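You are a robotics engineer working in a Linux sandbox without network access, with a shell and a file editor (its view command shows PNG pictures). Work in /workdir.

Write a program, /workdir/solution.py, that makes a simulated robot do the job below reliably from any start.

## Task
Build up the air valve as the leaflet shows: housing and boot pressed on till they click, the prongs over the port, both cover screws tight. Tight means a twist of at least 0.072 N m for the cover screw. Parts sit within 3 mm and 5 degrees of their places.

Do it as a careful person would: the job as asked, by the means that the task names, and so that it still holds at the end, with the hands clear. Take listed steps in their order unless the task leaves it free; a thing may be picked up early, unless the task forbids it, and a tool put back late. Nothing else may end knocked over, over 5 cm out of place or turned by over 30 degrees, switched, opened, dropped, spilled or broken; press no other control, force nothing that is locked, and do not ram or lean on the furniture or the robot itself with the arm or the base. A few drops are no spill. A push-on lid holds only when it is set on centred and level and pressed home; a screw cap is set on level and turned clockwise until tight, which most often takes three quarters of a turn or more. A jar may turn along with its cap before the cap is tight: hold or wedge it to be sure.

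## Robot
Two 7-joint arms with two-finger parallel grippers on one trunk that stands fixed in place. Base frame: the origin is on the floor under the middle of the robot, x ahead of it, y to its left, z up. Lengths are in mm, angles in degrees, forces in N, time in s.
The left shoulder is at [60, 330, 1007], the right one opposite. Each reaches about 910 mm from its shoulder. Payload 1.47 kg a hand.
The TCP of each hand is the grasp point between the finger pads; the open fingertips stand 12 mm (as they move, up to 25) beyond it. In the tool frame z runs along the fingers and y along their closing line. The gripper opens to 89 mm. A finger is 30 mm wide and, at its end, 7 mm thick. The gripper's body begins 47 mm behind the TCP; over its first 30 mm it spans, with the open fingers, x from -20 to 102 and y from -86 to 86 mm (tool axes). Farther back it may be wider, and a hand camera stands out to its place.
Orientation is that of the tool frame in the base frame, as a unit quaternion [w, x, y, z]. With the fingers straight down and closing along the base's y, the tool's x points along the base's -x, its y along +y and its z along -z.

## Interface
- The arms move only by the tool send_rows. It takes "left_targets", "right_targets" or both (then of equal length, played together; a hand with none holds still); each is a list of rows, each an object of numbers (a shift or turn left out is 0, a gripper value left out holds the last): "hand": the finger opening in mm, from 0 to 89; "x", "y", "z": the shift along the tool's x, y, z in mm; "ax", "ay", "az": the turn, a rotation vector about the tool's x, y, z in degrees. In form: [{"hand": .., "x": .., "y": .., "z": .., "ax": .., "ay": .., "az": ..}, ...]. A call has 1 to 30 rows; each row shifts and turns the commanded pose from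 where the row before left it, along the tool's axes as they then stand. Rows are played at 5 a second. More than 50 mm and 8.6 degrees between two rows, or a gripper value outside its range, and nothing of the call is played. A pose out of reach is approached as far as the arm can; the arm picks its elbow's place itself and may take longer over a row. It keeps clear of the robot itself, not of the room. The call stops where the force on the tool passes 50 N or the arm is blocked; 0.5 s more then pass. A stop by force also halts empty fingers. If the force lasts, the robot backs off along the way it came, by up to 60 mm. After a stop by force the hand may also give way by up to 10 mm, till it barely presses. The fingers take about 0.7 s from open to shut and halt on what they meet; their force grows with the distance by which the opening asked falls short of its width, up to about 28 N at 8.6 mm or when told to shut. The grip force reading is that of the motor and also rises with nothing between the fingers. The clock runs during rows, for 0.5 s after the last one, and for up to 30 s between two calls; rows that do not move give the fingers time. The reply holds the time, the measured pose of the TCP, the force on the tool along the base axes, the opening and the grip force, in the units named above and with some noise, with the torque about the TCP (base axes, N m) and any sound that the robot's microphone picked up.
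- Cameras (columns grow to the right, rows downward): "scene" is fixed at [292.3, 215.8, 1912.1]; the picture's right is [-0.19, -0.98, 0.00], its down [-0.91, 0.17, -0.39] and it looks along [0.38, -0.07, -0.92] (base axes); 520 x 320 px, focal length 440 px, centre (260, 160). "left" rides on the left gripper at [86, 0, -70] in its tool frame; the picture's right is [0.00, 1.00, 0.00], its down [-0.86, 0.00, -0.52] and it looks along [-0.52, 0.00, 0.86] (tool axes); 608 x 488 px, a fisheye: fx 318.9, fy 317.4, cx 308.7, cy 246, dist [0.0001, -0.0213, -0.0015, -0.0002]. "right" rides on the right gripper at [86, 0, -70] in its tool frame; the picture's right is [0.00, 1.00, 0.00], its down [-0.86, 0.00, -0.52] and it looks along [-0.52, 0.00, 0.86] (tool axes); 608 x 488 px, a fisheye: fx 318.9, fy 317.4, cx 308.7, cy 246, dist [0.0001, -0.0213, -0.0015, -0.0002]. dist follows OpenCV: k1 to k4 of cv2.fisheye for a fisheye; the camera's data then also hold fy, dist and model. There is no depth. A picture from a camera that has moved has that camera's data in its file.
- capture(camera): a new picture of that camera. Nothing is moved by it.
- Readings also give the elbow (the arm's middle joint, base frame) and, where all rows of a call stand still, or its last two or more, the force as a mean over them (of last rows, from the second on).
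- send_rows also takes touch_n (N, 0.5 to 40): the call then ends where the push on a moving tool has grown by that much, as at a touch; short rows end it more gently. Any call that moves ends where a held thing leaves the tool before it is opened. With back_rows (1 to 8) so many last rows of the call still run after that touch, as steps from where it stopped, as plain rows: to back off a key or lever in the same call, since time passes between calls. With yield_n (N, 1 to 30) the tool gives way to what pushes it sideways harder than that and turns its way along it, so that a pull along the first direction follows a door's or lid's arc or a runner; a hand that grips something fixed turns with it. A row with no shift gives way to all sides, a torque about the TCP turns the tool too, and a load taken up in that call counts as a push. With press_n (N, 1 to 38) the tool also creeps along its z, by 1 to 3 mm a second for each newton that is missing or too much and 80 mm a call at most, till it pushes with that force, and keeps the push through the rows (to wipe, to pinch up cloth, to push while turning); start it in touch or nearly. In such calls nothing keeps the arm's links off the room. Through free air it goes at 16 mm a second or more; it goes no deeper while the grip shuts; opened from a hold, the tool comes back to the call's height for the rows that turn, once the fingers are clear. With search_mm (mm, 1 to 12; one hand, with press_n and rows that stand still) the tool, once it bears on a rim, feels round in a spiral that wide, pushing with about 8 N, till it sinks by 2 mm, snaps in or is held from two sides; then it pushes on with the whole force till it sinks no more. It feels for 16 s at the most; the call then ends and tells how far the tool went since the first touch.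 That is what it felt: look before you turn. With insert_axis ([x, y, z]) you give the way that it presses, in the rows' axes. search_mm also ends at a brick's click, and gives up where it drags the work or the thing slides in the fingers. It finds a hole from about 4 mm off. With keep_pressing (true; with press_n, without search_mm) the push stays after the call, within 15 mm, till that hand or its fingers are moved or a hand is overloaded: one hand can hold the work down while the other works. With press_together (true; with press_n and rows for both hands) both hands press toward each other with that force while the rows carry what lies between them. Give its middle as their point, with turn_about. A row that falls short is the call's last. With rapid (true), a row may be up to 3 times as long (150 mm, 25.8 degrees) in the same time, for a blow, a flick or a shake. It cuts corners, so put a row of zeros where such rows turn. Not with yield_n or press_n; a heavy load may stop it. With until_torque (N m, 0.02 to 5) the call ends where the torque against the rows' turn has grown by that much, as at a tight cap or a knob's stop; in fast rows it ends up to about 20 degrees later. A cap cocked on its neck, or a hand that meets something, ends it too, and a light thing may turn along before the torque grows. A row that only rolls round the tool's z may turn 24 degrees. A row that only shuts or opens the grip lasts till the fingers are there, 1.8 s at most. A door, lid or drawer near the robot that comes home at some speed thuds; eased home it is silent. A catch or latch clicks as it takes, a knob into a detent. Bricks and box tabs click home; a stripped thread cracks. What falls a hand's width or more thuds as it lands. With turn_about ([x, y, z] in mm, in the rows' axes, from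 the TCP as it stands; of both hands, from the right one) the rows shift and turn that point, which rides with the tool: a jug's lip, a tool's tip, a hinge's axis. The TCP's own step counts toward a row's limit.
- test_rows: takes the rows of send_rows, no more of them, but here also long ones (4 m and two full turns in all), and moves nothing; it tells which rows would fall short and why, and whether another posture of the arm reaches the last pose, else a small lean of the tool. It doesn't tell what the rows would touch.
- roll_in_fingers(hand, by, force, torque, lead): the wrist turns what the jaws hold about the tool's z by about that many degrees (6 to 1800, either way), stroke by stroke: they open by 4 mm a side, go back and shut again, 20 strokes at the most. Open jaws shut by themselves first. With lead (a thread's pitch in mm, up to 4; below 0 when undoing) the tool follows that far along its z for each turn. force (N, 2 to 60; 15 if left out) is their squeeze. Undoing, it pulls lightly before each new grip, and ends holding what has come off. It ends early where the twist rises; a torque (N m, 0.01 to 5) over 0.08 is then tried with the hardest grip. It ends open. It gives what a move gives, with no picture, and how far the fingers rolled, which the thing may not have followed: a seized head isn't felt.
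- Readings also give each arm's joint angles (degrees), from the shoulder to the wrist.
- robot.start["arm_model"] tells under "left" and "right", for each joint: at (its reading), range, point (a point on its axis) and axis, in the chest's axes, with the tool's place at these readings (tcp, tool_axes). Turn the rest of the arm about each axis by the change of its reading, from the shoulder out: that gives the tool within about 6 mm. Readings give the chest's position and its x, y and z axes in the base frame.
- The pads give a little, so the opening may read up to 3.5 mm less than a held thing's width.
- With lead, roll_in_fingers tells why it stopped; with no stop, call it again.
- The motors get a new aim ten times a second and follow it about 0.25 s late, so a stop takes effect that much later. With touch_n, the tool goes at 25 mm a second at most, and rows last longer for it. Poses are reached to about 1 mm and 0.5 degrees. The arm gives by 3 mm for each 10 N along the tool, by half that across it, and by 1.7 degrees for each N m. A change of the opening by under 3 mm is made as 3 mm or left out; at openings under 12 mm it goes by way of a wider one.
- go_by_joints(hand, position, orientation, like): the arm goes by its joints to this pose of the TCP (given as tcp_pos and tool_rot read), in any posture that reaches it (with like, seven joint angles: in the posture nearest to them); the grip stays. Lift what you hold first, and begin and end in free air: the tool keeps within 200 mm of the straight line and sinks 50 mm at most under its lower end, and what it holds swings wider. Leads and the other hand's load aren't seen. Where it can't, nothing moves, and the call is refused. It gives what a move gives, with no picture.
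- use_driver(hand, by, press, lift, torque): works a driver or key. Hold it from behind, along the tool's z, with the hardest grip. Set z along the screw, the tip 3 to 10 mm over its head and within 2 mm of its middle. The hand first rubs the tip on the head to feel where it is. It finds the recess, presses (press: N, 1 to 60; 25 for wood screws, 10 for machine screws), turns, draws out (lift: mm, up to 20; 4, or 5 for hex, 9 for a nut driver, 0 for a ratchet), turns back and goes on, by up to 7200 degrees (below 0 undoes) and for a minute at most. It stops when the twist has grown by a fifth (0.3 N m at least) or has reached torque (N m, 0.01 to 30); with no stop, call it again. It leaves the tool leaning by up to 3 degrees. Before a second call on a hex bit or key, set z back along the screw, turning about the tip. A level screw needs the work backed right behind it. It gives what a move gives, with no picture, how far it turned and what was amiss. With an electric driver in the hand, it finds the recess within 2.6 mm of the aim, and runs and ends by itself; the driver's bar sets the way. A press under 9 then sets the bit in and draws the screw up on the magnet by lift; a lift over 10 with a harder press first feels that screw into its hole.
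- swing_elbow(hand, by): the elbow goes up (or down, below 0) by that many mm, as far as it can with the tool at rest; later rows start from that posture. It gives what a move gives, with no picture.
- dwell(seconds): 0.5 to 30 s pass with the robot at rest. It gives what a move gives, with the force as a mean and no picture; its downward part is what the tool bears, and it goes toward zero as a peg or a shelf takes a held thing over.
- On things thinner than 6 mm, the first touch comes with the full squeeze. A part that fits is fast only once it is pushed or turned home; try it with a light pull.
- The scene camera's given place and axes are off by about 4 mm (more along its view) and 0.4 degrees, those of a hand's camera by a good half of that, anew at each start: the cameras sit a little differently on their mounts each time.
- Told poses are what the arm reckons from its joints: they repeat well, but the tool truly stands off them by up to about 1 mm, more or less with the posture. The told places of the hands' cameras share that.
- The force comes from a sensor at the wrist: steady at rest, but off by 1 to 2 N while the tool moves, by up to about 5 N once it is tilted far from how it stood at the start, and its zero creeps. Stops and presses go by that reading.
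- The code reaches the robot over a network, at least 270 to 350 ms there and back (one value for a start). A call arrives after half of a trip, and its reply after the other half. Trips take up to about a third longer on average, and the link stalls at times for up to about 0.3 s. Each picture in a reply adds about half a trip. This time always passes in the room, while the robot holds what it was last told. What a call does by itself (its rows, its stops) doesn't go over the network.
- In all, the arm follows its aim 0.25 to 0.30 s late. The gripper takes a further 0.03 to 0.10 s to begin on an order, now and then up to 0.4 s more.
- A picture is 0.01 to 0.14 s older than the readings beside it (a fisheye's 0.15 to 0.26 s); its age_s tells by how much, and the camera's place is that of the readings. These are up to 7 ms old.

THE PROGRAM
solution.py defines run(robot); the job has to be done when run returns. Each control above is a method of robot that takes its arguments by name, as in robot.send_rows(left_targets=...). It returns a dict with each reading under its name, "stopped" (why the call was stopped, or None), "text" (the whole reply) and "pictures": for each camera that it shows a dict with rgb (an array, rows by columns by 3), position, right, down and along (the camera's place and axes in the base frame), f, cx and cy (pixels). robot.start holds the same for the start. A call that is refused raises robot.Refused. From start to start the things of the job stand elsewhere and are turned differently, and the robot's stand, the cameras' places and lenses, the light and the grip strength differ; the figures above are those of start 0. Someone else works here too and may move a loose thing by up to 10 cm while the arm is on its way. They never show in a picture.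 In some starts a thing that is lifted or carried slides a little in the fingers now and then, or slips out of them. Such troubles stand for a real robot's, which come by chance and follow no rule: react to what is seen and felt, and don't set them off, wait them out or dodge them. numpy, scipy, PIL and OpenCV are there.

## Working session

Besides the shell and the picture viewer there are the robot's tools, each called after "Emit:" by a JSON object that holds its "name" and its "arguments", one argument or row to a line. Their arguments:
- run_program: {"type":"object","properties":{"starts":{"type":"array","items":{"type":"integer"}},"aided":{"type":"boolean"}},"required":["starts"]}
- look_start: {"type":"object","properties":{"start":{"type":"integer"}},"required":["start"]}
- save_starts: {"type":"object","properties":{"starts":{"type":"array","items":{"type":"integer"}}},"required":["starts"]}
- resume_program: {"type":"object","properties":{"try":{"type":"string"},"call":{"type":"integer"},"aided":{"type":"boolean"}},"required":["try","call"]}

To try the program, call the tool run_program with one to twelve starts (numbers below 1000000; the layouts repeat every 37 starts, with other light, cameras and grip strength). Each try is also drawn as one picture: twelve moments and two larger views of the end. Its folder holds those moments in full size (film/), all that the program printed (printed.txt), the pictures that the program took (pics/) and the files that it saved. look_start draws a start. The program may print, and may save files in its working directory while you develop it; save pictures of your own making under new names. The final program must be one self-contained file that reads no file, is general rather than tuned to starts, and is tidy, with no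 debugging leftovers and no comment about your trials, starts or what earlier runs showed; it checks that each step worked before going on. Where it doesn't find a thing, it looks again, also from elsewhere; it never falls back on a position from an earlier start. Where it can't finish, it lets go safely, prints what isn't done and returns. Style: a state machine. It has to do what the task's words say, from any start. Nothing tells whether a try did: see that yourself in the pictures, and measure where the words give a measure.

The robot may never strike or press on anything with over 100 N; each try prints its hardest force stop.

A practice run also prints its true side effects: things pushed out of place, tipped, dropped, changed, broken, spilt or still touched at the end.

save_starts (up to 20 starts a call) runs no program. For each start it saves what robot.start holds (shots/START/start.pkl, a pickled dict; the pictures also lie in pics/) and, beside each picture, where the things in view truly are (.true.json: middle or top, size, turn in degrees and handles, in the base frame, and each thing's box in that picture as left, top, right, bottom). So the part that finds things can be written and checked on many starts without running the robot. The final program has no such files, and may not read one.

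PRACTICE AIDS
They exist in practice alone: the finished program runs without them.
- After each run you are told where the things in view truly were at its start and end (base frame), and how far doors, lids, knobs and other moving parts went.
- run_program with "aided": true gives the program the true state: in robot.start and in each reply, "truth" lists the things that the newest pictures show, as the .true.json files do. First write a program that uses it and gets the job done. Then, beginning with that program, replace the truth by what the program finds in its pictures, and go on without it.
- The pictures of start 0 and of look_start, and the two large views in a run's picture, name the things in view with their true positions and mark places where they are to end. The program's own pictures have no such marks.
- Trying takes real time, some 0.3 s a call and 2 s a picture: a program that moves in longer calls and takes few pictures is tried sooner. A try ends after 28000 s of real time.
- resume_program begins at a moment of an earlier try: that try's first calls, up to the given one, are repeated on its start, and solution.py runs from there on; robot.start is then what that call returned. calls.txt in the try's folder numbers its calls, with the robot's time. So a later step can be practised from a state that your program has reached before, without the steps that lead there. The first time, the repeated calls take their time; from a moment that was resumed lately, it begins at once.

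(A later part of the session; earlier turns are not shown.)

```bash
cd /workdir && cat src/c_vision.py src/f_search.py
```

```text
# -------------------------------------------------------------------------------------- vision


def gripper_boxes(gap):
    """The gripper as boxes (x0, x1, y0, y1, z0, z1) of the tool frame."""
    tip, y = tip_length(gap), gap / 2
    finger = [(-16, 16, y, y + 6.5, tip - 41, tip), (-9, 9, y, y + 12, tip - 41, tip - 9),
              (-17, 17, y - 2, y + 24, tip - 58, tip - 40), (-17, 17, 0, y + 49, -75, tip - 58)]
    other = [(x0, x1, -y1, -y0, z0, z1) for x0, x1, y0, y1, z0, z1 in finger]
    return np.array(finger + other + [(-25, 25, -51, 51, -82, -46)], float)


def box_points(box, step, edges_only=False):
    points = lattice(*(span(low, high, step) for low, high in box.reshape(3, 2)))
    return points[((points == box[::2]) | (points == box[1::2])).sum(1) > edges_only]


class Gripper:
    """The gripper as a thing that can hide others."""

    def __init__(self, gap):
        self.boxes = gripper_boxes(gap)

    def hides(self, points, eye):
        low, high = ((self.boxes[:, None, k::2] - points) / (eye - points + 1e-9) for k in (0, 1))
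        enter, leave = np.minimum(low, high).max(-1), np.maximum(low, high).min(-1)
        return ((enter < leave) & (leave > 0) & (enter < 1)).any(0)


class View:
    """A picture of a hand camera."""

    def __init__(self, picture, arm):
        self.arm, self.tool, self.gap = arm, arm.tool, arm.gap
        axes = np.column_stack([picture[name] for name in ("right", "down", "along")])
        self.told = pose(picture["position"], Rotation.from_matrix(axes).as_matrix())
        self.focal = np.array([picture["f"], picture["fy"]])
        self.middle = np.array([picture["cx"], picture["cy"]])
        self.lens = [*picture["dist"][::-1], 1.0]
        self.rgb = picture["rgb"]
        self.image = cv2.GaussianBlur(picture["rgb"].astype(np.float32), (0, 0), 0.6)
        self.slopes = [cv2.Scharr(self.image, -1, dx, 1 - dx, scale=1 / 32) for dx in (1, 0)]
        self.open = np.zeros(self.image.shape[:2], np.uint8)
        cv2.circle(self.open, np.round(self.middle).astype(int).tolist(), 300, 1, -1)
        self.open[:3] = self.open[-3:] = 0
        self.whole = self.open.copy()
        for box in gripper_boxes(arm.gap):
            points = box_points(box + [-1, 1, -1, 1, 0, 1], 12)
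            hull = cv2.convexHull(self.project(apply(self.tool, points[points[:, 2] > -90])))
            cv2.fillConvexPoly(self.open, np.round(hull).astype(np.int32), 0)

    @property
    def camera(self):
        return self.told @ self.arm.mount

    def with_fingers(self):
        """The same view with the fingers not masked out."""
        view = copy.copy(self)
        view.open = self.whole
        return view

    def project(self, points):
        camera = self.camera
        local = (points - camera[:3, 3]) @ camera[:3, :3]
        off_axis = np.hypot(local[..., 0], local[..., 1]) + 1e-9
        theta = np.arctan2(off_axis, local[..., 2])
        scale = self.arm.zoom * theta * np.polyval(self.lens, theta ** 2) / off_axis
        return (self.middle + self.focal * local[..., :2] * scale[..., None]).astype(np.float32)

    def sample(self, image, pixels, method=cv2.INTER_LINEAR):
        return cv2.remap(image, pixels.astype(np.float32), None, method)

    def shows(self, pixels):
        column, row = np.moveaxis(np.round(pixels).astype(int), -1, 0)
        rows, columns = self.open.shape
        return self.open[np.clip(row, 0, rows - 1), np.clip(column, 0, columns - 1)] > 0

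    def unhidden(self, points, things):
        """Which points can be seen past the gripper and the things, given as (shape, pose)."""
        seen = self.shows(self.project(points))
        for shape, place in things:
            back = inverse(place)
            seen[seen] = ~shape.hides(apply(back, points[seen]), apply(back, self.camera[:3, 3]))
        return seen


class Edges:
    """The visible edges of a shape in a view, each with the image edges found across it."""

    def __init__(self, view, shape, place, others, reach):
        self.view = view
        eye = view.camera[:3, 3]
        points, tangents = shape.outline(apply(inverse(place), eye))
        tangents = tangents @ place[:3, :3].T
        world = apply(place, points)
        seen = (view.unhidden(world, [(shape, place), *others])
                & (abs(np.sum(unit(world - eye) * tangents, 1)) < 0.95))
        self.points, world = points[seen], world[seen]
        self.pixels = view.project(world)
        along = unit(view.project(world + 0.3 * tangents[seen]) - self.pixels)
        self.across = along[:, ::-1] * [1, -1]
        self.gain = np.column_stack([self.offset(world + step) for step in np.eye(3)])
        self.found = self.strength = np.zeros((0, 1))
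        if not seen.any():
            return
        steps = np.arange(-reach - 0.5, reach + 0.6, 0.5)
        strip = self.pixels[:, None] + steps[:, None] * self.across[:, None]
        dx, dy = (sum(view.sample(slope, strip + side * along[:, None], cv2.INTER_CUBIC)
                      for side in (-0.8, 0.8)) for slope in view.slopes)
        slope, skew = (np.linalg.norm(dx * d[:, None, :1] + dy * d[:, None, 1:], axis=2)
                       for d in (self.across, along))
        before, peak, after = slope[:, :-2], slope[:, 1:-1], slope[:, 2:]
        is_peak = (peak >= before) & (peak > after) & view.shows(strip[:, 1:-1])
        bend = np.maximum(2 * peak - before - after, 1e-6)
        self.found = steps[1:-1] + 0.25 * (after - before) / bend * is_peak
        light = view.sample(view.image, strip).mean(2)[:, 1:-1] + 20
        contrast = np.maximum(peak - 1.5 * skew[:, 1:-1], 0) / light
        self.strength = is_peak * contrast ** 2 / (contrast ** 2 + 0.12 ** 2)

    def offset(self, world):
        return np.sum((self.view.project(world) - self.pixels) * self.across, 1)

    def match(self, place, blur):
        """How far each edge is from its match in the image, in pixels, and how sure that is."""
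        miss = self.found - self.offset(apply(place, self.points))[:, None]
        weight = self.strength * np.exp(-0.5 * (miss / blur) ** 2)
        total = weight.sum(1)
        return (weight * miss).sum(1) / (total + 1e-9), total / (total + 0.15), weight.max(1)

    def jacobian(self, place, about):
        arms = apply(place, self.points) - about
        return np.hstack([self.gain, np.radians(np.cross(arms, self.gain))])


def moved(place, step, about):
    return shifted(turned(place, step[3:], about), step[:3])


BLURS = (6.0, 4.0, 2.6, 1.7, 1.1, 0.8)
EDGE_NOISE = 2.0        # pixels; generous, since the errors of neighbouring points go together


def fit(shape, guess, views, doubt, others=(), blurs=BLURS[2:], frame=None):
    """Moves the guess till its edges match.

    `doubt` is how far off the guess may be along and about the axes of `frame`. Returns the pose
    and, for every visible edge point, how well the pictures bear it out (0 to 1).
    """
    frame = pose(apply(guess, shape.centre)) if frame is None else frame
    axes, pivot = np.kron(np.eye(2), frame[:3, :3]), apply(inverse(guess), frame[:3, 3])
    place, total, stiffness = guess, np.zeros(6), axes / np.square(doubt) @ axes.T
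    for blur in blurs:
        edges = [Edges(view, shape, place, others, np.ceil(2.2 * blur)) for view in views]
        for _ in range(4):
            about = apply(place, pivot)
            miss, weight, _ = map(np.concatenate, zip(*(e.match(place, blur) for e in edges)))
            rows = np.vstack([e.jacobian(place, about) for e in edges])
            weighted = rows.T * weight / max(EDGE_NOISE, 1.5 * blur) ** 2
            step = np.linalg.solve(weighted @ rows + stiffness, weighted @ miss - stiffness @ total)
            place, total = moved(place, step, about), total + step
    return place, np.concatenate([e.match(place, 1.0)[2] for e in edges])


def borne_out(support):
    return support.sum() / (len(support) + 10)


def pose_in_hand(shape, hold, view, others):
    """A held part's pose in the tool's frame: as it was grasped, unless it has slid or swung."""
    skin = apply(hold, shape.skin)
    pads = gripper_boxes(view.gap)[0]
    beyond = np.maximum(np.maximum(pads[::2] - skin, skin - pads[1::2]), 0)
    distance = np.linalg.norm(beyond, axis=1)
    contact = apply(view.tool, skin[distance < distance.min() + 1].mean(0) * [1, 0, 1])
    place, closing = view.tool @ hold, view.tool[:3, 1]
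    upward = unit(UP - closing * closing[2])
    frame = pose(contact, np.column_stack([np.cross(closing, upward), closing, upward]))
    best, support = fit(shape, place, [view], (0.4, 0.3, 0.3, 0.4, 0.5, 0.4), others, BLURS[3:],
                        frame)
    score = 1.15 * borne_out(support) + 0.02
    for slide, swung in itertools.product((0, 4, 9), (0, -12, 12, -25, 25)):
        guess = shifted(turned(place, swung * closing, contact), -slide * upward)
        found, support = fit(shape, guess, [view], (0.5, 0.4, 3, 1, 7, 1), others, frame=frame)
        if borne_out(support) * (1 - 0.003 * abs(swung) - 0.005 * slide) > score:
            best, score = found, borne_out(support)
    return inverse(view.tool) @ best


def calibrate(shape, place, views):
    """Finds the thing's pose and the true mounts of the cameras together."""
    arms = list({view.arm: None for view in views})
    doubt = np.array([5, 5, 0.5, 0.3, 0.3, 5] + [2, 2, 2, 0.3, 0.3, 0.3, 0.005] * len(arms))
    total = np.zeros(len(doubt))
    for blur in BLURS + BLURS[-1:]:
        edges = [Edges(view, shape, place, (), np.ceil(2.2 * blur)) for view in views]
        for _ in range(4):
            about = apply(place, shape.centre)
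            normal, pull = np.diag(doubt ** -2.0), -total / doubt ** 2
            for e in edges:
                camera, first = e.view.camera, 6 + 7 * arms.index(e.view.arm)
                rows = np.zeros((len(e.points), len(doubt)))
                rows[:, :6] = e.jacobian(place, about)
                rows[:, first:first + 6] = -(e.jacobian(place, camera[:3, 3])
                                             @ np.kron(np.eye(2), camera[:3, :3]))
                rows[:, first + 6] = np.sum((e.pixels - e.view.middle) * e.across, 1)
                miss, weight, _ = e.match(place, blur)
                weighted = rows.T * weight / max(EDGE_NOISE, 1.5 * blur) ** 2
                normal, pull = normal + weighted @ rows, pull + weighted @ miss
            step = np.linalg.solve(normal, pull)
            place, total = moved(place, step[:6], about), total + step
            for arm, change in zip(arms, step[6:].reshape(-1, 7)):
                arm.mount = arm.mount @ pose(change[:3], turn(change[3:6]))
                arm.zoom *= 1 + change[6]
    return place, np.concatenate([e.match(place, 1.0)[2] for e in edges])


# ---------------------------------------------------------------------------- finding the parts

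# Mean and spread of (log red/green, log blue/green, log brightness), relative to the table.
COLOURS = {"table": ((0, 0, 0), (0.025, 0.035, 0.5)),
           "board": ((0.03, -0.09, 0.25), (0.03, 0.06, 0.5)),
           "steel": ((-0.095, 0.135, 0.45), (0.035, 0.045, 0.5)),
           "rubber": ((-0.1, 0.15, -0.5), (0.035, 0.05, 0.4)),
           "brown": ((0.02, 0.14, -0.6), (0.06, 0.05, 0.4)),
           "brass": ((0.08, -0.49, 0.1), (0.06, 0.12, 0.6)),
           "red": ((0.55, 0.02, -0.2), (0.17, 0.08, 0.7)),
           "green": ((-0.42, -0.07, -0.4), (0.13, 0.08, 0.7)),
           "blue": ((-0.5, 0.5, -0.3), (0.15, 0.15, 0.7))}
GREYS = {"steel", "rubber", "brown"}        # light and shade turn these into one another


def classify(view, board):
    """Gives the view, for every colour, the chance that each pixel has it."""
    red, green, blue = np.moveaxis(np.log(view.image + 2), 2, 0)
    features = np.dstack([red - green, blue - green, (red + green + blue) / 3])
    wood = lattice(span(*BENCH[:2], 9), span(*BENCH[2:], 9), [-6])
    on_board = (abs(wood[:, :2]) < [105, 360]).all(1)
    pixels = view.project(apply(board, wood))
    samples = view.sample(features, pixels[None])[0] - np.outer(on_board, COLOURS["board"][0])
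    shown = view.shows(pixels)
    samples = samples[shown] if shown.any() else samples
    miss = np.linalg.norm((samples - np.median(samples, axis=0))[:, :2], axis=1)
    features -= np.median(samples[miss <= np.percentile(miss, 65)], axis=0)
    likelihood = {}
    for name, (mean, spread) in COLOURS.items():
        distance = np.square((features - np.float32(mean)) / np.float32(spread)).sum(2)
        likelihood[name] = (1 + distance / 6) ** -4.5 / float(np.prod(spread))
    total = sum(likelihood.values())
    view.colours = {name: value / total for name, value in likelihood.items()}
    view.brightness = features[..., 2].copy()
    view.yellowness = -features[..., 1] * (view.colours["table"] + view.colours["board"])
    border = apply(board, at_height(walk(rectangle(*BENCH), 10)[0], TABLE_TOP - BOARD_TOP))
    view.bench = cv2.fillPoly(np.zeros_like(view.open),
                              [np.round(view.project(border)).astype(np.int32)], 1) * view.open
    return view


def on_plane(view, image, xs, ys, z):
    """The image laid on a level plane, and how much each cell of that counts."""
    points = lattice(xs, ys, [z]).reshape(len(xs), len(ys), 3)
    pixels, sight = view.project(points), view.camera[:3, 3] - points
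    weight = 1e4 * sight[..., 2] ** 2 / np.sum(sight ** 2, -1) ** 2
    return view.sample(image, pixels), (weight * view.shows(pixels)).astype(np.float32)


def mosaic(views, images, xs, ys, z):
    """The mean of the images on a level plane."""
    layers = [on_plane(view, image, xs, ys, z) for view, image in zip(views, images)]
    values, weights = np.swapaxes(layers, 0, 1)
    return (values * weights).sum(0) / (weights.sum(0) + 1e-3)


def find_board(views):
    """The rough pose of the board, from its colour and the blue plate in its middle."""
    xs, ys = np.arange(300, 950, 4.0), np.arange(-650, 650, 4.0)
    wood = mosaic(views, [view.yellowness for view in views], xs, ys, BOARD_TOP) / 0.09
    plate = mosaic(views, [view.colours["blue"] for view in views], xs, ys, BOARD_TOP)
    cells = lattice(np.arange(-200, 201, 4.0), np.arange(-420, 421, 4.0), [0])
    best = (-np.inf, None)
    for yaw in range(-24, 25, 2):
        x, y, _ = abs(cells @ turn(yaw * UP)).T.reshape(3, 101, 211)
        rim = np.maximum(x - 105, y - 360)
        outline = np.where(abs(rim) < 25, -np.clip(rim / 4, -1, 1), 0).astype(np.float32)
        middle = ((x < 52) & (y < 72)).astype(np.float32)
        outline[outline < 0] *= outline[outline > 0].sum() / -outline[outline < 0].sum()
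        score = (cv2.filter2D(wood, -1, outline, borderType=cv2.BORDER_CONSTANT)
                 + cv2.filter2D(plate, -1, middle, borderType=cv2.BORDER_CONSTANT))
        i, j = np.unravel_index(score.argmax(), score.shape)
        if score[i, j] > best[0]:
            best = (score[i, j], pose([xs[i], ys[j], BOARD_TOP], turn(yaw * UP)))
    return best[1]


def find_leaflet(views, board):
    """The pose of the leaflet, from the step in brightness at its foot."""
    xs, ys = board[0, 3] + np.arange(60, 330, 3.0), board[1, 3] + np.arange(-600, 600, 3.0)
    light = mosaic(views, [np.clip(view.brightness, 0, 0.7) for view in views], xs, ys, TABLE_TOP)
    cells = lattice(np.arange(-120, 121, 3.0), np.arange(-240, 241, 3.0), [0])
    best = (-np.inf, None)
    for yaw in np.arange(-21, 22, 1.5):
        x, y, _ = (cells @ turn(yaw * UP)).T.reshape(3, 81, 161)
        foot = np.where(abs(y) < 210, np.sign(x), -1.0 * (x > 0)) * (abs(x) < 12) * (abs(y) < 240)
        score = cv2.filter2D(light, -1, foot.astype(np.float32), borderType=cv2.BORDER_REPLICATE)
        i, j = np.unravel_index(score.argmax(), score.shape)
        if score[i, j] > best[0]:
            best = (score[i, j], pose([xs[i], ys[j], TABLE_TOP], turn(yaw * UP) @ LEAFLET_LEAN))
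    return fit(LEAFLET, best[1], views, (2, 4, 0.1, 0.1, 0.1, 1), blurs=BLURS)[0]


def cover_up(view, mask, cloud):
    """Clears the pixels of the mask that the cloud of points covers."""
    column, row = np.round(view.project(cloud)).astype(int).T
    inside = (column >= 0) & (column < mask.shape[1]) & (row >= 0) & (row < mask.shape[0])
    covered = np.zeros(mask.shape, np.uint8)
    covered[row[inside], column[inside]] = 1
    scale = view.focal[0] / np.linalg.norm(cloud.mean(0) - view.camera[:3, 3])
    mask[cv2.dilate(covered, disc(int(np.ceil(1.6 * scale)))) > 0] = 0


def stances(shape, tilts, yaws, step=None):
    """Poses of a shape with its centre over the origin and its lowest point at height 0."""
    found = []
    for tilt, yaw in itertools.product(tilts, yaws):
        apart = 360 if tilt % 180 == 0 else step or (15 if 60 < tilt < 100 else 30)
        for direction in range(0, 360, apart):
            rotation = turn(tilt * heading(direction)) @ turn(yaw * UP)
            x, y, _ = rotation @ shape.centre
            found.append(pose([-x, -y, -(shape.skin @ rotation[2]).min()], rotation))
    return found


@dataclass
class Sighting:
    place: np.ndarray
    fill: float                 # how much of the part's colour is in its silhouette; 1 is usual
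    sharpness: float = 0.0      # how well its edges show; 1 is usual
    unsupported: float = 0.0    # how far it would hang in the air or sink into the bench

    @property
    def convincing(self):
        return self.fill > 0.3 and self.sharpness > 0.6 and self.merit > 1.8

    @property
    def merit(self):
        return (min(self.fill, 1.5) + 2 * min(self.sharpness, 1.5)
                - 0.2 * np.clip(self.unsupported - 1, 0, 5))


class Finder:
    """Looks for a part in some views, leaving out what is known to be something else."""

    def __init__(self, part, views, relief, clouds):
        self.part, self.shape, self.views, self.relief = part, part.shape, views, relief
        self.cell = max(0.7, self.shape.radius / 24)
        self.half = int((1.6 * self.shape.radius + 12) / self.cell)
        self.skin = self.shape.skin[::1 + len(self.shape.skin) // 5000]
        self.masks = [view.bench.copy() for view in views]
        for view, mask in zip(views, self.masks):
            for cloud in clouds:
                cover_up(view, mask, cloud)
        colours = set(part.colours) | (GREYS if GREYS & set(part.colours) else set())
        self.evidence = [mask * (sum(view.colours[name] for name in colours)
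                                 / np.float32(0.5 * part.solidity) - 1)
                         for view, mask in zip(views, self.masks)]

    def spots(self, xs, ys, count):
        """The places where most of the part's colours are gathered."""
        z = BOARD_TOP + min(self.shape.height / 2, 28) - 6
        size, share = 0.6 * min(self.shape.radius, 45), 1.0
        steps = np.arange(-24, 25) * (xs[1] - xs[0])
        distance = np.hypot(steps, steps[:, None])
        if self.shape.height < 0.3 * self.shape.radius:     # a flat ring
            distance = 3 * (distance - self.shape.profile[:, 0].mean())
        kernel = np.exp(-0.5 * (distance / size) ** 2)
        for name in self.part.colours:
            images = [view.colours[name] * mask for view, mask in zip(self.views, self.masks)]
            gathered = cv2.filter2D(mosaic(self.views, images, xs, ys, z), -1, kernel / kernel.sum())
            share *= np.maximum(gathered, 0) ** (1 / len(self.part.colours))
        share *= self.relief.height(lattice(xs, ys, [0]), 4).reshape(share.shape) < BOARD_TOP + 22
        peaks = np.argwhere((share == ndimage.maximum_filter(share, 3)) & (share > 0.03))
        spots = []
        for i, j in sorted(peaks, key=lambda cell: -share[tuple(cell)]):
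            spot = np.array([xs[i], ys[j], z])
            if all(np.linalg.norm((spot - other)[:2]) > max(10, size)
                   for other in spots + self.part.ruled_out):
                spots.append(spot)
        return spots[:count]

    def best_views(self, point, count=4):
        """The indices of the views that show this place best."""
        near = point + np.vstack([np.eye(3), -np.eye(3)]) * min(self.shape.radius, 30)
        worth = []
        for view in self.views:
            sight = view.camera[:3, 3] - point
            worth.append(view.unhidden(near + 8 * UP, [(self.relief, np.eye(4))]).mean() ** 2
                         * sight[2] ** 2 / (sight @ sight) ** 2)
        return [i for i in np.argsort(worth)[::-1][:count] if worth[i] > 0.08 * max(worth)]

    def patches(self, spot, slide):
        """For each good view: the eye's offset, the evidence round the spot, and its weight."""
        steps = np.arange(-self.half - slide, self.half + slide + 1) * self.cell
        for i in self.best_views(spot):
            evidence, weight = on_plane(self.views[i], self.evidence[i], spot[0] + steps,
                                        spot[1] + steps, spot[2])
            yield self.views[i].camera[:3, 3] - spot, evidence * weight, weight.mean()

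    def silhouette(self, place, spot, eye):
        points = apply(place, self.skin) - spot
        shadow = eye[:2] + (points[:, :2] - eye[:2]) * eye[2] / (eye[2] - points[:, 2:])
        cells = np.clip(shadow / self.cell + self.half + 0.5, 0, 2 * self.half).astype(int)
        image = np.zeros((2 * self.half + 1,) * 2, np.float32)
        image[cells[:, 0], cells[:, 1]] = 1
        size = 2 * int(0.65 * self.shape.step / self.cell + 1) + 1
        return cv2.morphologyEx(image, cv2.MORPH_CLOSE, np.ones((size, size), np.uint8))

    def match(self, spot, poses, reach):
        """Shifts each pose by up to `reach`, to where its silhouette holds most of the colour."""
        slide = int(reach / self.cell)
        size = (fft.next_fast_len(2 * (self.half + slide) + 1, real=True),) * 2
        spectra = np.zeros((len(poses), size[0], size[0] // 2 + 1), np.complex64)
        usual = 1e-9
        for eye, evidence, weight in self.patches(spot, slide):
            silhouettes = np.array([self.silhouette(place, spot, eye) for place in poses])
            spectra += fft.rfft2(evidence, size) * fft.rfft2(silhouettes, size).conj()
            usual += silhouettes.sum() / len(poses) * weight
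        scores = fft.irfft2(spectra, size)[:, :2 * slide + 1, :2 * slide + 1]
        found = []
        for score, place in zip(scores, poses):
            i, j = np.unravel_index(score.argmax(), score.shape)
            shift = self.cell * np.array([i - slide, j - slide, 0])
            found.append(Sighting(shifted(place, shift), score[i, j] / usual))
        return sorted(found, key=lambda sighting: -sighting.fill)

    def fill(self, place):
        """The colour inside the silhouette, less the same colour just outside of it."""
        spot, total, usual = apply(place, self.shape.centre), 0.0, 1e-9
        for eye, evidence, weight in self.patches(spot, 0):
            inside = self.silhouette(place, spot, eye)
            near, far = (cv2.dilate(inside, disc(int(r / self.cell + 1))) for r in (1.5, 5))
            total += np.sum(evidence * inside - np.maximum(evidence, 0) * (far - near))
            usual += inside.sum() * weight
        return total / usual

    def refine(self, place, doubt=(4, 4, 1, 12, 12, 12)):
        """Fits the edges from this guess."""
        views = [self.views[i] for i in self.best_views(apply(place, self.shape.centre))]
        if not views:
            return Sighting(place, 0.0)
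        place, support = fit(self.shape, place, views, doubt, [(self.relief, np.eye(4))])
        sharpness = borne_out(support) / self.part.sharpness
        above, below = (self.relief.clearance(place, self.skin, margin) for margin in (2, -2))
        return Sighting(place, self.fill(place), sharpness, max(above, -below))

    def settle(self, sighting):
        """The part at rest on a level surface, if the pictures agree with that."""
        place, centre = sighting.place, apply(sighting.place, self.shape.centre)
        rest = min((*self.part.rests.values(), 0, 180), key=lambda tilt: abs(tilt - tilt_of(place)))
        if abs(rest - tilt_of(place)) > 13:
            return sighting
        place = turned(place, unit(np.cross(UP, place[:3, 2])) * (rest - tilt_of(place)), centre)
        lowest = apply(place, self.shape.skin)[:, 2].min()
        floor = min(self.floors(centre), key=lambda z: abs(z - lowest))
        settled = self.refine(raised(place, floor - lowest), (2, 2, 0.02, 0.05, 0.05, 6))
        return settled if settled.merit > sighting.merit - 0.25 else sighting

    def floors(self, spot):
        around = spot + lattice(*[span(-1, 1, 0.1) * self.shape.radius] * 2, [0])
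        ground = self.relief.height(around)
        return [z for z in (TABLE_TOP, BOARD_TOP, RAIL_TOP)
                if (abs(ground - z) < 1.5).any()] or [BOARD_TOP]

    def examine(self, spot, tries=3):
        """The best explanation of a spot as this part."""
        def ranked(at, tilts, yaws, reach):
            return self.match(at, [shifted(stance, [at[0], at[1], z]) for z in self.floors(at)
                                   for stance in stances(self.shape, tilts, yaws)], reach)

        yaws, reach = [0], 5 + 0.6 * self.shape.radius
        if not self.shape.round:
            first = ranked(spot, [0], range(0, 360, 8), reach)[0]
            if first.fill < -0.2:
                return first
            spot = np.append(apply(first.place, self.shape.centre)[:2], spot[2])
            yaws, reach = bearing(first.place[:3, 0]) + np.array([-6, 0, 6]), 12
        sightings, guesses = ranked(spot, self.part.tilts, yaws, reach), []
        if sightings[0].fill < 0.1:
            return sightings[0]
        for tilt in self.part.tilts:
            guesses.append(next(s for s in sightings if abs(tilt_of(s.place) - tilt) < 1))
        for sighting in sightings:
            if len(guesses) < len(self.part.tilts) + tries and all(
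                    angle(sighting.place[:3, 2], guess.place[:3, 2]) > 11 for guess in guesses):
                guesses.append(sighting)
        refined = [self.refine(guess.place) for guess in guesses
                   if guess is guesses[0] or guess.fill > sightings[0].fill - 0.4]
        return self.settle(max(refined, key=lambda sighting: sighting.merit))

    def search(self, xs, ys, wanted=1):
        """Sightings of the part in an area, the best first; the last one stands for none."""
        sightings = []
        for spot in self.spots(xs, ys, 5 + wanted):
            sightings.append(self.examine(spot, 1))
            if sum(s.fill > 0.6 and s.sharpness > 1.15 for s in sightings) >= wanted:
                break
        return [*sorted((s for s in sightings if s.merit > 0.8), key=lambda s: -s.merit),
                Sighting(None, 0.0)]
```

```bash
cd /workdir && cat dev/ed.py dev/t_plan2.py dev/par.sh dev/data.py dev/wrap.py dev/mk.py dev/lib.py | head -330
```

```text
def sub(path, a, b):
    path=path if '/' in path else __import__('glob').glob(f'/workdir/src/{path}*')[0]
    s=open(path).read(); assert s.count(a)==1, (path,s.count(a),a); open(path,'w').write(s.replace(a,b,1))
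def between(path, a, b, new):
    path=path if '/' in path else __import__('glob').glob(f'/workdir/src/{path}*')[0]
    s=open(path).read(); i=s.index(a); j=s.index(b,i+1) if b else len(s); open(path,'w').write(s[:i]+new+s[j:])
exec(open('/workdir/dev/data.py').read())
def desc(p,pl,B): return f" {'seat' if pl.final else 'RELAY'}({pl.arm.name[0]} s{p.sites.index(pl.site)} tau{angle(pl.hold[:3,2],-UP):.0f} pt{angle(pl.pick[:3,2],-UP):.0f} tw{twist_of(pl.pick):.0f}>{twist_of(pl.target):.0f} o{pl.opening-pl.site.width:.0f} c{pl.cost:.1f}"+(')' if pl.final else f" ->t{tilt_of(pl.goal):.0f} {(pl.goal[:2,3]-B[:2]).round().astype(int)})")
def rested(p,goal):
    tl=tilt_of(goal);ft=p.rests[min(p.rests,key=lambda r:abs(r-tl))];c=apply(goal,p.shape.centre);lo=apply(goal,p.shape.skin)[:,2].min()
    g=turned(goal,unit(np.cross(UP,goal[:3,2]))*(ft-tl),c);return raised(g,lo-apply(g,p.shape.skin)[:,2].min())
if __name__=='__main__':
  only=os.environ.get('ONLY','');lim=float(os.environ.get('LIM',7))
  for k in map(int,sys.argv[1:]):
    job=true_scene(k);sc=job.scene;B=sc.board[:3,3]
    for p in sc.parts:
        if only in p.name:
            t0=time.time();o=f"{k} B{B[0]:.0f},{B[1]:.0f} {p.name.split()[-1]} t{tilt_of(p.place):.0f} b{bearing(p.place[:3,2]) if tilt_of(p.place)>2 else 0:.0f} {(p.place[:2,3]-B[:2]).round().astype(int)}";show=False
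            for i in range(4):
                pl=Planner(p,sc.seat(p),sc.relief(p),job.arms).plan()
                if not pl: o+=' NONE';show=True;break
                o+=desc(p,pl,B);show|=pl.cost>lim or not pl.final
                if pl.final: break
                p.place=rested(p,pl.goal)
            if show: print(o,f'{time.time()-t0:.0f}s',flush=True)
        p.place=sc.seat(p);p.fitted=True
#!/bin/bash
export OMP_NUM_THREADS=1; cd /workdir
python3 $1 $(seq 0 2 36) > /tmp/s0.txt 2>&1 & python3 $1 $(seq 1 2 36) > /tmp/s1.txt 2>&1; wait; sort -n -s -k1,1 /tmp/s0.txt /tmp/s1.txt
exec(open('/workdir/dev/lib.py').read())
def run_of(k): return os.path.basename(sorted(glob.glob(f'runs/03[2345]_start{k}'))[0])
def surveyed(k,colours=True):
    d=load_run(run_of(k));job=job_at(d,1)
    sv=[s for s in d['shots'] if s['name']=='survey'][:8];V=[view_of(job,s) for s in sv]
    if colours: V=[classify(v,job.scene.board) for v in V]
    T={}
    for s in d['shots']:
        if s['state']<=1:
            for t in s['truth']: T[(t['name'],tuple(t['centre']))]=t
    return job,V,list(T.values())
def true_scene(k):
    """job whose things lie where they truly do"""
    D=pickle.load(open('dev/layouts.pkl','rb'))[k];job=Job(FR);job.scene=sc=Scene(D['valve']);sc.cloth=D['cloth'];sc.leaflet=apply(D['leaflet'],LEAFLET_STAND)
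    for t,p in zip(sc.things,D['places']): t.place=p
    return job

# ---- dev wrapper
import pickle,base64,time,traceback,builtins
np.set_printoptions(precision=1,suppress=True,linewidth=200)
def log(*a):
    with open('log.txt','a') as f: builtins.print(*a,file=f)
def print(*a): log('  !!',*a)
class Spy:
    def __init__(s,robot,n0=0):
        s.r=robot;s.start=robot.start;s.Refused=robot.Refused;s.n=n0;s.truth=[];s.t=robot.start.get('time_s',0);s.shots=[];s.pic=None
    def __getattr__(s,name):
        f=getattr(s.r,name)
        def g(**k):
            try: d=f(**k)
            except s.Refused as e: log('     refused',name,str(e)[:200]);raise
            s.n+=1;s.t=d.get('time_s',s.t)
            if name=='capture': s.truth=d.get('truth',[]);s.pic=list(d['pictures'].values())[0]
            extra=[l for l in d.get('text','').split('\n') if l and not l.startswith(('left joints allow','right joints allow','left_','right_','time_s','chest','picture','truth','stopped: the force on the tool changed by as much')) and 'changed by as much as was asked' not in l]
            if name!='capture' and extra: log(f'     [{s.n}] {name}:',' | '.join(extra)[:260])
            return d
        return g
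J=None
def vs_truth(part,place):
    ts=[t for t in J.robot.truth if t['name'].endswith(part.name)]
    if not ts or place is None: return ''
    c=apply(place,part.shape.centre);t=min(ts,key=lambda t:np.linalg.norm(t['centre']-c))
    return f"TRUE-me {t['centre']-c} tilt {t.get('tilt')}/{tilt_of(place):.0f}"+('' if part.shape.round else f" yaw {t['yaw']}/{bearing(place[:3,0]):.1f}")
def snapshot():
    sc=J.scene;names=[a.name for a in J.arms]
    pl=J.plan and dict(J.plan.__dict__,arm=J.plan.arm.name,site=J.plan.site.__dict__)
    return dict(n=J.robot.n,arms=[(a.mount,a.zoom,a.aim) for a in J.arms],arm=J.arm.name,plan=pl,surveys=J.surveys,start={k:J.robot.start[k] for k in('arm_model','chest position')},
        scene=sc and dict(valve=sc.valve,leaflet=LEAF[0],cloth=sc.cloth[::1+len(sc.cloth)//1500].astype(np.float32),things=[{k:v for k,v in t.__dict__.items() if k in KEEP} for t in sc.things],tight=[sc.parts.index(p) for p in J.tight]))
LEAF=[None]
KEEP=('place','fitted','setbacks','ruled_out','shunned','clicked')
def restore(job,st):
    for a,m in zip(job.arms,st['arms']): a.mount,a.zoom,a.aim=m
    job.arm=job.arms[st['arm']=='right'];job.surveys=st['surveys']
    if st['scene']:
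        sc=job.scene=Scene(st['scene']['valve']);sc.cloth=st['scene']['cloth'];LEAF[0]=st['scene'].get('leaflet')
        if LEAF[0] is not None: sc.leaflet=apply(LEAF[0],LEAFLET_STAND)
        for t,d in zip(sc.things,st['scene']['things']): t.__dict__.update(d)
        job.tight=[sc.parts[i] for i in st['scene']['tight']]
    if st['plan']: job.plan=Plan(**dict(st['plan'],arm=job.arms[st['plan']['arm']=='right'],site=Site(**st['plan']['site'])))
STATES=[];CUR=[None]
def wrap_state(name):
    f=getattr(Job,name)
    def g(self):
        CUR[0]=name;STATES.append(dict(snapshot(),state=name));pickle.dump(dict(states=STATES,shots=J.robot.shots),open('data.pkl','wb'))
        p=self.scene and self.part;t0=time.process_time()
        log(f"#{len(STATES)-1} {name.upper()} {p.name if p else ''} call {J.robot.n} t {J.robot.t:.0f}")
        if STOP and STOP(self,name): return State.DONE
        r=f(self);sc=self.scene
        if name=='orient': log('   valve',sc.valve[:3,3],round(bearing(sc.valve[:3,0]),2),[(a.mount[:3,3],turn_of(a.mount)) for a in self.arms])
        if name=='survey': log('   ',' '.join(f"{t.name.split()[-1]}{'-' if t.place is None else (apply(t.place,t.shape.centre)-sc.board[:3,3])[:2].round().astype(int)}t{0 if t.place is None else tilt_of(t.place):.0f}" for t in sc.things if not t.fitted),'cloth',len(sc.cloth))
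        if name in('locate','verify') and p.place is not None: log('   at',p.place[:3,3]-(sc.board if name=='locate' else sc.valve)[:3,3],f'tilt {tilt_of(p.place):.1f}',vs_truth(p,p.place))
        if time.process_time()-t0>25: log('   cpu',round(time.process_time()-t0))
        return r
    setattr(Job,name,g)
for _s in State:
    if _s is not State.DONE: wrap_state(_s.name.lower())
def after(owner,name):
    def deco(h):
        f=owner[name] if isinstance(owner,dict) else getattr(owner,name)
        def g(*a,**k):
            r=f(*a,**k);h(r,*a,**k);return r
        if isinstance(owner,dict): owner[name]=g
        else: setattr(owner,name,g)
    return deco
@after(Arm,'look')
def _(v,A):
    J.robot.shots.append(dict(n=J.robot.n,state=len(STATES)-1,name=CUR[0],pic={k:x for k,x in J.robot.pic.items() if k!='rgb'},tool=A.tool,gap=A.gap,hand=A.name,truth=J.robot.truth,hold=J.plan and J.plan.hold))
@after(Arm,'feel')
def _(r,A,goal,*a,**k): log('   feel',r,'tool-goal',(A.tool-goal)[:3,3],'F',A.force,'gap',A.gap)
@after(Arm,'press')
def _(r,A,f): log('   press',f,r,'z',A.tool[2,3],A.force)
@after(Arm,'roll')
def _(r,A,by,*a,**k):
    if k: log('   roll',by,k,r,A.gap,A.reply[A.name+'_ft_torque'])
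@after(Planner,'plan')
def _(pl,P,*a,**k):
    if pl: log(f"   {'seat' if pl.final else 'RELAY'}({pl.arm.name[0]} s{P.part.sites.index(pl.site)} tau{angle(pl.hold[:3,2],-UP):.0f} pt{angle(pl.pick[:3,2],-UP):.0f} tw{twist_of(pl.pick):.0f}>{twist_of(pl.target):.0f} o{pl.opening-pl.site.width:.0f} c{pl.cost:.1f})"+('' if pl.final else f" ->t{tilt_of(pl.goal):.0f} {pl.goal[:2,3]-J.scene.board[:2,3]}"))
@after(Finder,'examine')
def _(s,F,*a,**k):
    if CUR[0]!='survey': log(f'   examine {F.part.name} f{s.fill:.2f} s{s.sharpness:.2f} u{s.unsupported:.1f} t{tilt_of(s.place):.0f}')
@after(Finder,'refine')
def _(s,F,place,*a,**k):
    if CUR[0]=='pick': log(f'   refine {len(F.views)} f{s.fill:.2f} s{s.sharpness:.2f} d',(s.place-place)[:3,3])
@after(globals(),'pose_in_hand')
def _(h,shape,hold,view,*a,**k): log('   in hand gap',view.gap,'d',apply(h,shape.centre)-apply(hold,shape.centre),turn_of(h@inverse(hold)),vs_truth(J.part,view.tool@h))
@after(globals(),'find_leaflet')
def _(r,*a): LEAF[0]=r
@after(globals(),'calibrate')
def _(r,shape,place,views): log('   calibrate d',(r[0]-place)[:3,3],round(borne_out(r[1]),2))
@after(globals(),'fit')
def _(r,shape,guess,*a,**k):
    if CUR[0]=='verify': log(f'   fit d',(r[0]-guess)[:3,3],'tilt',round(tilt_of(r[0]),1),'q',round(borne_out(r[1]),2),len(r[1]))
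def run(robot):
    global J
    st=STATE and pickle.loads(base64.b64decode(STATE))
    if st: robot.start=dict(st['start'],**robot.start)
    J=Job(Spy(robot,st['n'] if st else 0))
    if st:
        restore(J,st);first=State[st['state'].upper()];_o=J.orient
        def once():
            del J.orient;return first
        J.orient=once
    try: J.run()
    except Exception: log(traceback.format_exc());raise
    finally: pickle.dump(dict(states=STATES,shots=J.robot.shots),open('data.pkl','wb'));log('END t',J.robot.t,'calls',J.robot.n)
"""mk.py [rundir stateindex] [--stop 'expr']: build solution.py with the dev wrapper"""
import sys,pickle,base64,subprocess,os
os.chdir('/workdir');a=sys.argv[1:];stop='None'
if '--stop' in a: i=a.index('--stop');stop='lambda job,name: '+a[i+1];a=a[:i]+a[i+2:]
state='None'
if a:
    st=pickle.load(open(f'{a[0]}/data.pkl','rb'))['states'][int(a[1])]
    if len(a)>2: st['state']=a[2]
    state=repr(base64.b64encode(pickle.dumps(st)).decode());print('resume at call',st['n'],st['state'])
open('/tmp/state.py','w').write(f'STATE={state}\nSTOP={stop}\n')
subprocess.run(['python3','dev/build.py','/tmp/state.py','dev/wrap.py'],check=True)
import sys,pickle,time,glob,os
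sys.path.insert(0,'/workdir/dev')
os.chdir('/workdir')
for _f in sorted(glob.glob('src/*.py')): exec(compile(open(_f).read(),_f,'exec'))
import vt
from vt import tile
np.set_printoptions(precision=2,suppress=True,linewidth=170)
class FakeArm:
    def __init__(s,name): s.name=name;s.mount=np.eye(4);s.zoom=1.0
def mkview(s,arms):
    a=arms[s['hand']];a.tool=s['tool'];a.gap=s['gap'];v=View(s['pic'],a);v.name=s.get('name');v.truth=s.get('truth');return v
def load(k,run='011'):
    d=pickle.load(open(f'runs/{run}_start{k}/data.pkl','rb'))
    arms={n:FakeArm(n) for n in('left','right')}
    return [mkview(s,arms) for s in d['shots']],d['truth'],arms
def vcrop(v,c,half,n=300,gamma=.65,draw=(),others=()):
    cam=v.camera;c=np.array(c,float);a=unit(c-cam[:3,3]);r=unit(cam[:3,0]-a*(a@cam[:3,0]));d=np.cross(a,r)
    g=(np.arange(n)-n/2+.5)*2*half/n
    uv=v.project(c+g[None,:,None]*r+g[:,None,None]*d)
    im=cv2.remap(v.rgb,uv,None,cv2.INTER_CUBIC)[...,::-1];im=(255*(im/255.)**gamma).astype(np.uint8).copy()
    for sh,pl in draw:
        e=Edges(v,sh,pl,[o for o in list(others)+list(draw) if o[0] is not sh or o[1] is not pl],3);W=apply(pl,e.points)-cam[:3,3]
        if not len(W): continue
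        q=e.match(pl,1.0)[2]
        W=W*(np.linalg.norm(c-cam[:3,3])/(W@a))[:,None]
        for w,s in zip(W,q):
            cv2.circle(im,(int((w@r/half/2*n+n/2-.5)*8),int((w@d/half/2*n+n/2-.5)*8)),7,(0,255,0) if s>.4 else (0,0,255),-1,cv2.LINE_AA,3)
    return im
def ortho(v,place,z,half,n,c=(0,0)):
    g=(np.arange(n)-n/2+.5)*2*half/n
    P=np.stack([c[0]-g[:,None]+0*g[None],c[1]-g[None]+0*g[:,None],z+0*g[None]*g[:,None]],-1)
    uv=v.project(apply(place,P));return cv2.remap(v.rgb,uv,None,cv2.INTER_CUBIC)[...,::-1].astype(np.float32),v.shows(uv)
def gridded(im,half,step=10,gamma=.65,c=(0,0)):
    im=(255*(np.clip(im,0,255)/255.)**gamma).astype(np.uint8).copy();n=len(im)
    G=np.arange(-(half//step)*step,half+1,step)
    for a in G:
        for b in G: cv2.circle(im,(int((n/2-.5-b*n/2/half)*8),int((n/2-.5-a*n/2/half)*8)),8+8*int(a==0 or b==0),(0,255,0),-1,cv2.LINE_AA,3)
    return im
NAMES={'inlet spring':'INLET_SPRING','piston spring':'PISTON_SPRING','inlet poppet':'POPPET','fibre gasket':'GASKET','valve piston':'PISTON','rubber buffer':'BUFFER','thrust ring':'RING','plunger':'PLUNGER','dust boot':'BOOT','cover screw':'SCREW','piston housing':'HOUSING','top cover':'COVER'}
STARTS=(1,4,5,16,20,32)

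def calibrated(k,run='011'):
    V,T,arms=load(k,run)
    B=np.array([t for t in T if t['name']=='valve board'][0]['centre'])
    pl,q=calibrate(FLANGE,pose(B+[5,0,97.5]),[v for v in V if v.name=='body'])
    return V,T,arms,pl,B
def pairs(V):
    L=[v for v in V if v.truth];return [(L[i].truth,L[i:i+2]) for i in range(0,len(L),2)]
def truth_guesses(t):
    sh=globals()[NAMES[t['name']]];out=[]
    for h in ([0] if t['tilt']==0 else range(0,360,30)):
        R=turn(heading(h)*t['tilt'])@turn(UP*(t['yaw']+90)*(not sh.round))
        out.append(pose(np.array(t['centre'])-R@sh.centre,R))
    return sh,out
def truth_fit(t,vs):
    sh,G=truth_guesses(t)
    R=[fit(sh,g,vs,doubt=(3,3,3,1,1,5) if t['tilt']==0 else (3,3,3,15,15,15),blurs=BLURS[2:]) for g in G]
    p,q=max(R,key=lambda r:r[1].mean());return sh,p,q
def rzmap(items,rmax,z0,z1,res=.25,occl=True):
    rs=np.arange(res*4,rmax,res);zs=np.arange(z1,z0,-res);acc=np.zeros((len(zs),len(rs)));cnt=acc.copy()
    for v,sh,p in items:
        for th in np.arange(0,360,9):
            o=heading(th);P=rs[None,:,None]*o+zs[:,None,None]*UP
            W=apply(p,P);uv=v.project(W);t=unit(v.project(W+.3*(p[:3,:3]@np.cross(UP,o)))-uv);n=t[...,::-1]*[1,-1]
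            dx,dy=[v.sample(s,uv,cv2.INTER_CUBIC) for s in v.slopes]
            g=np.linalg.norm(dx*n[...,:1]+dy*n[...,1:],axis=-1)/(v.sample(v.image,uv).mean(-1)+20)
            ok=v.shows(uv);acc+=np.sqrt(g)*ok;cnt+=ok
    return acc/np.maximum(cnt,1),rs,zs
def rzimg(m,rs,zs,sh,S=3):
    m=m-cv2.GaussianBlur(m,(0,0),8)*.7
    im=np.clip((m-np.percentile(m,5))/(m.max()-np.percentile(m,5)),0,1);im=cv2.applyColorMap((im*255).astype(np.uint8),cv2.COLORMAP_INFERNO)
    im=cv2.resize(im,None,fx=S,fy=S,interpolation=cv2.INTER_CUBIC);res=rs[1]-rs[0]
    f=lambda r,z:(int(((r-rs[0])/res+.5)*S),int(((zs[0]-z)/res+.5)*S))
    if len(sh.profile): cv2.polylines(im,[np.array([f(*q) for q in sh.profile])],True,(0,255,0),1)
    for r in range(0,int(rs[-1]),5): cv2.putText(im,str(r),(f(r,0)[0],12),0,.4,(255,255,255));cv2.line(im,(f(r,0)[0],0),(f(r,0)[0],20),(255,255,255))
    for z in range(int(zs[-1])//5*5,int(zs[0]),5): cv2.putText(im,str(z),(0,f(0,z)[1]),0,.4,(255,255,255));cv2.line(im,(0,f(0,z)[1]),(20,f(0,z)[1]),(255,255,255))
    return im
def hcat(ims):
    H=max(i.shape[0] for i in ims);return np.hstack([np.pad(i,((0,H-i.shape[0]),(0,6),(0,0))) for i in ims])
def vcat(ims):
    H=max(i.shape[1] for i in ims);return np.vstack([np.pad(i,((0,6),(0,H-i.shape[1]),(0,0))) for i in ims])
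def cached(k):
    D=pickle.load(open('dev/fits.pkl','rb'))[k];V,T,arms=load(k)
    for n,a in arms.items(): a.mount,a.zoom=D['arms'][n]
    return V,T,arms,D['valve'],D['B'],D['P']
def load_run(run):
    """states and views of a run made with the dev wrapper"""
    d=pickle.load(open(f'runs/{run}/data.pkl','rb'));pngs=sorted(glob.glob(f'runs/{run}/pics/*.png'),key=lambda f:int(os.path.basename(f).split('_')[0]))[-len(d['shots']):]
    for s,f in zip(d['shots'],pngs): s['png']=f
    return d
class FR:
    start=pickle.load(open('shots/0/start.pkl','rb'));Refused=RuntimeError
def job_at(d,i):
    st=d['states'][i];job=Job(FR)
    for a,m in zip(job.arms,st['arms']): a.mount,a.zoom,a.aim=m;a.tool=a.aim
    job.arm=job.arms[st['arm']=='right']
    if st['scene']:
        sc=job.scene=Scene(st['scene']['valve']);sc.cloth=st['scene']['cloth']
        if st['scene'].get('leaflet') is not None: sc.leaflet=apply(st['scene']['leaflet'],LEAFLET_STAND)
        for t,x in zip(sc.things,st['scene']['things']): t.__dict__.update(x)
        job.tight=[sc.parts[i] for i in st['scene']['tight']]
    if st['plan']: job.plan=Plan(**dict(st['plan'],arm=job.arms[st['plan']['arm']=='right'],site=Site(**{k:v for k,v in st['plan']['site'].items() if k in Site.__dataclass_fields__})))
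    return job
def view_of(job,s):
    a=job.arms[s['hand']=='right'];a.tool,a.gap=s['tool'],s['gap'];v=View(dict(s['pic'],rgb=cv2.imread(s['png'])[...,::-1].copy()),a);v.truth=s['truth'];return v
def true_of(s,name,near):
    ts=[t for t in s['truth'] if t['name']==name];return min(ts,key=lambda t:np.linalg.norm(t['centre']-near)) if ts else None
```

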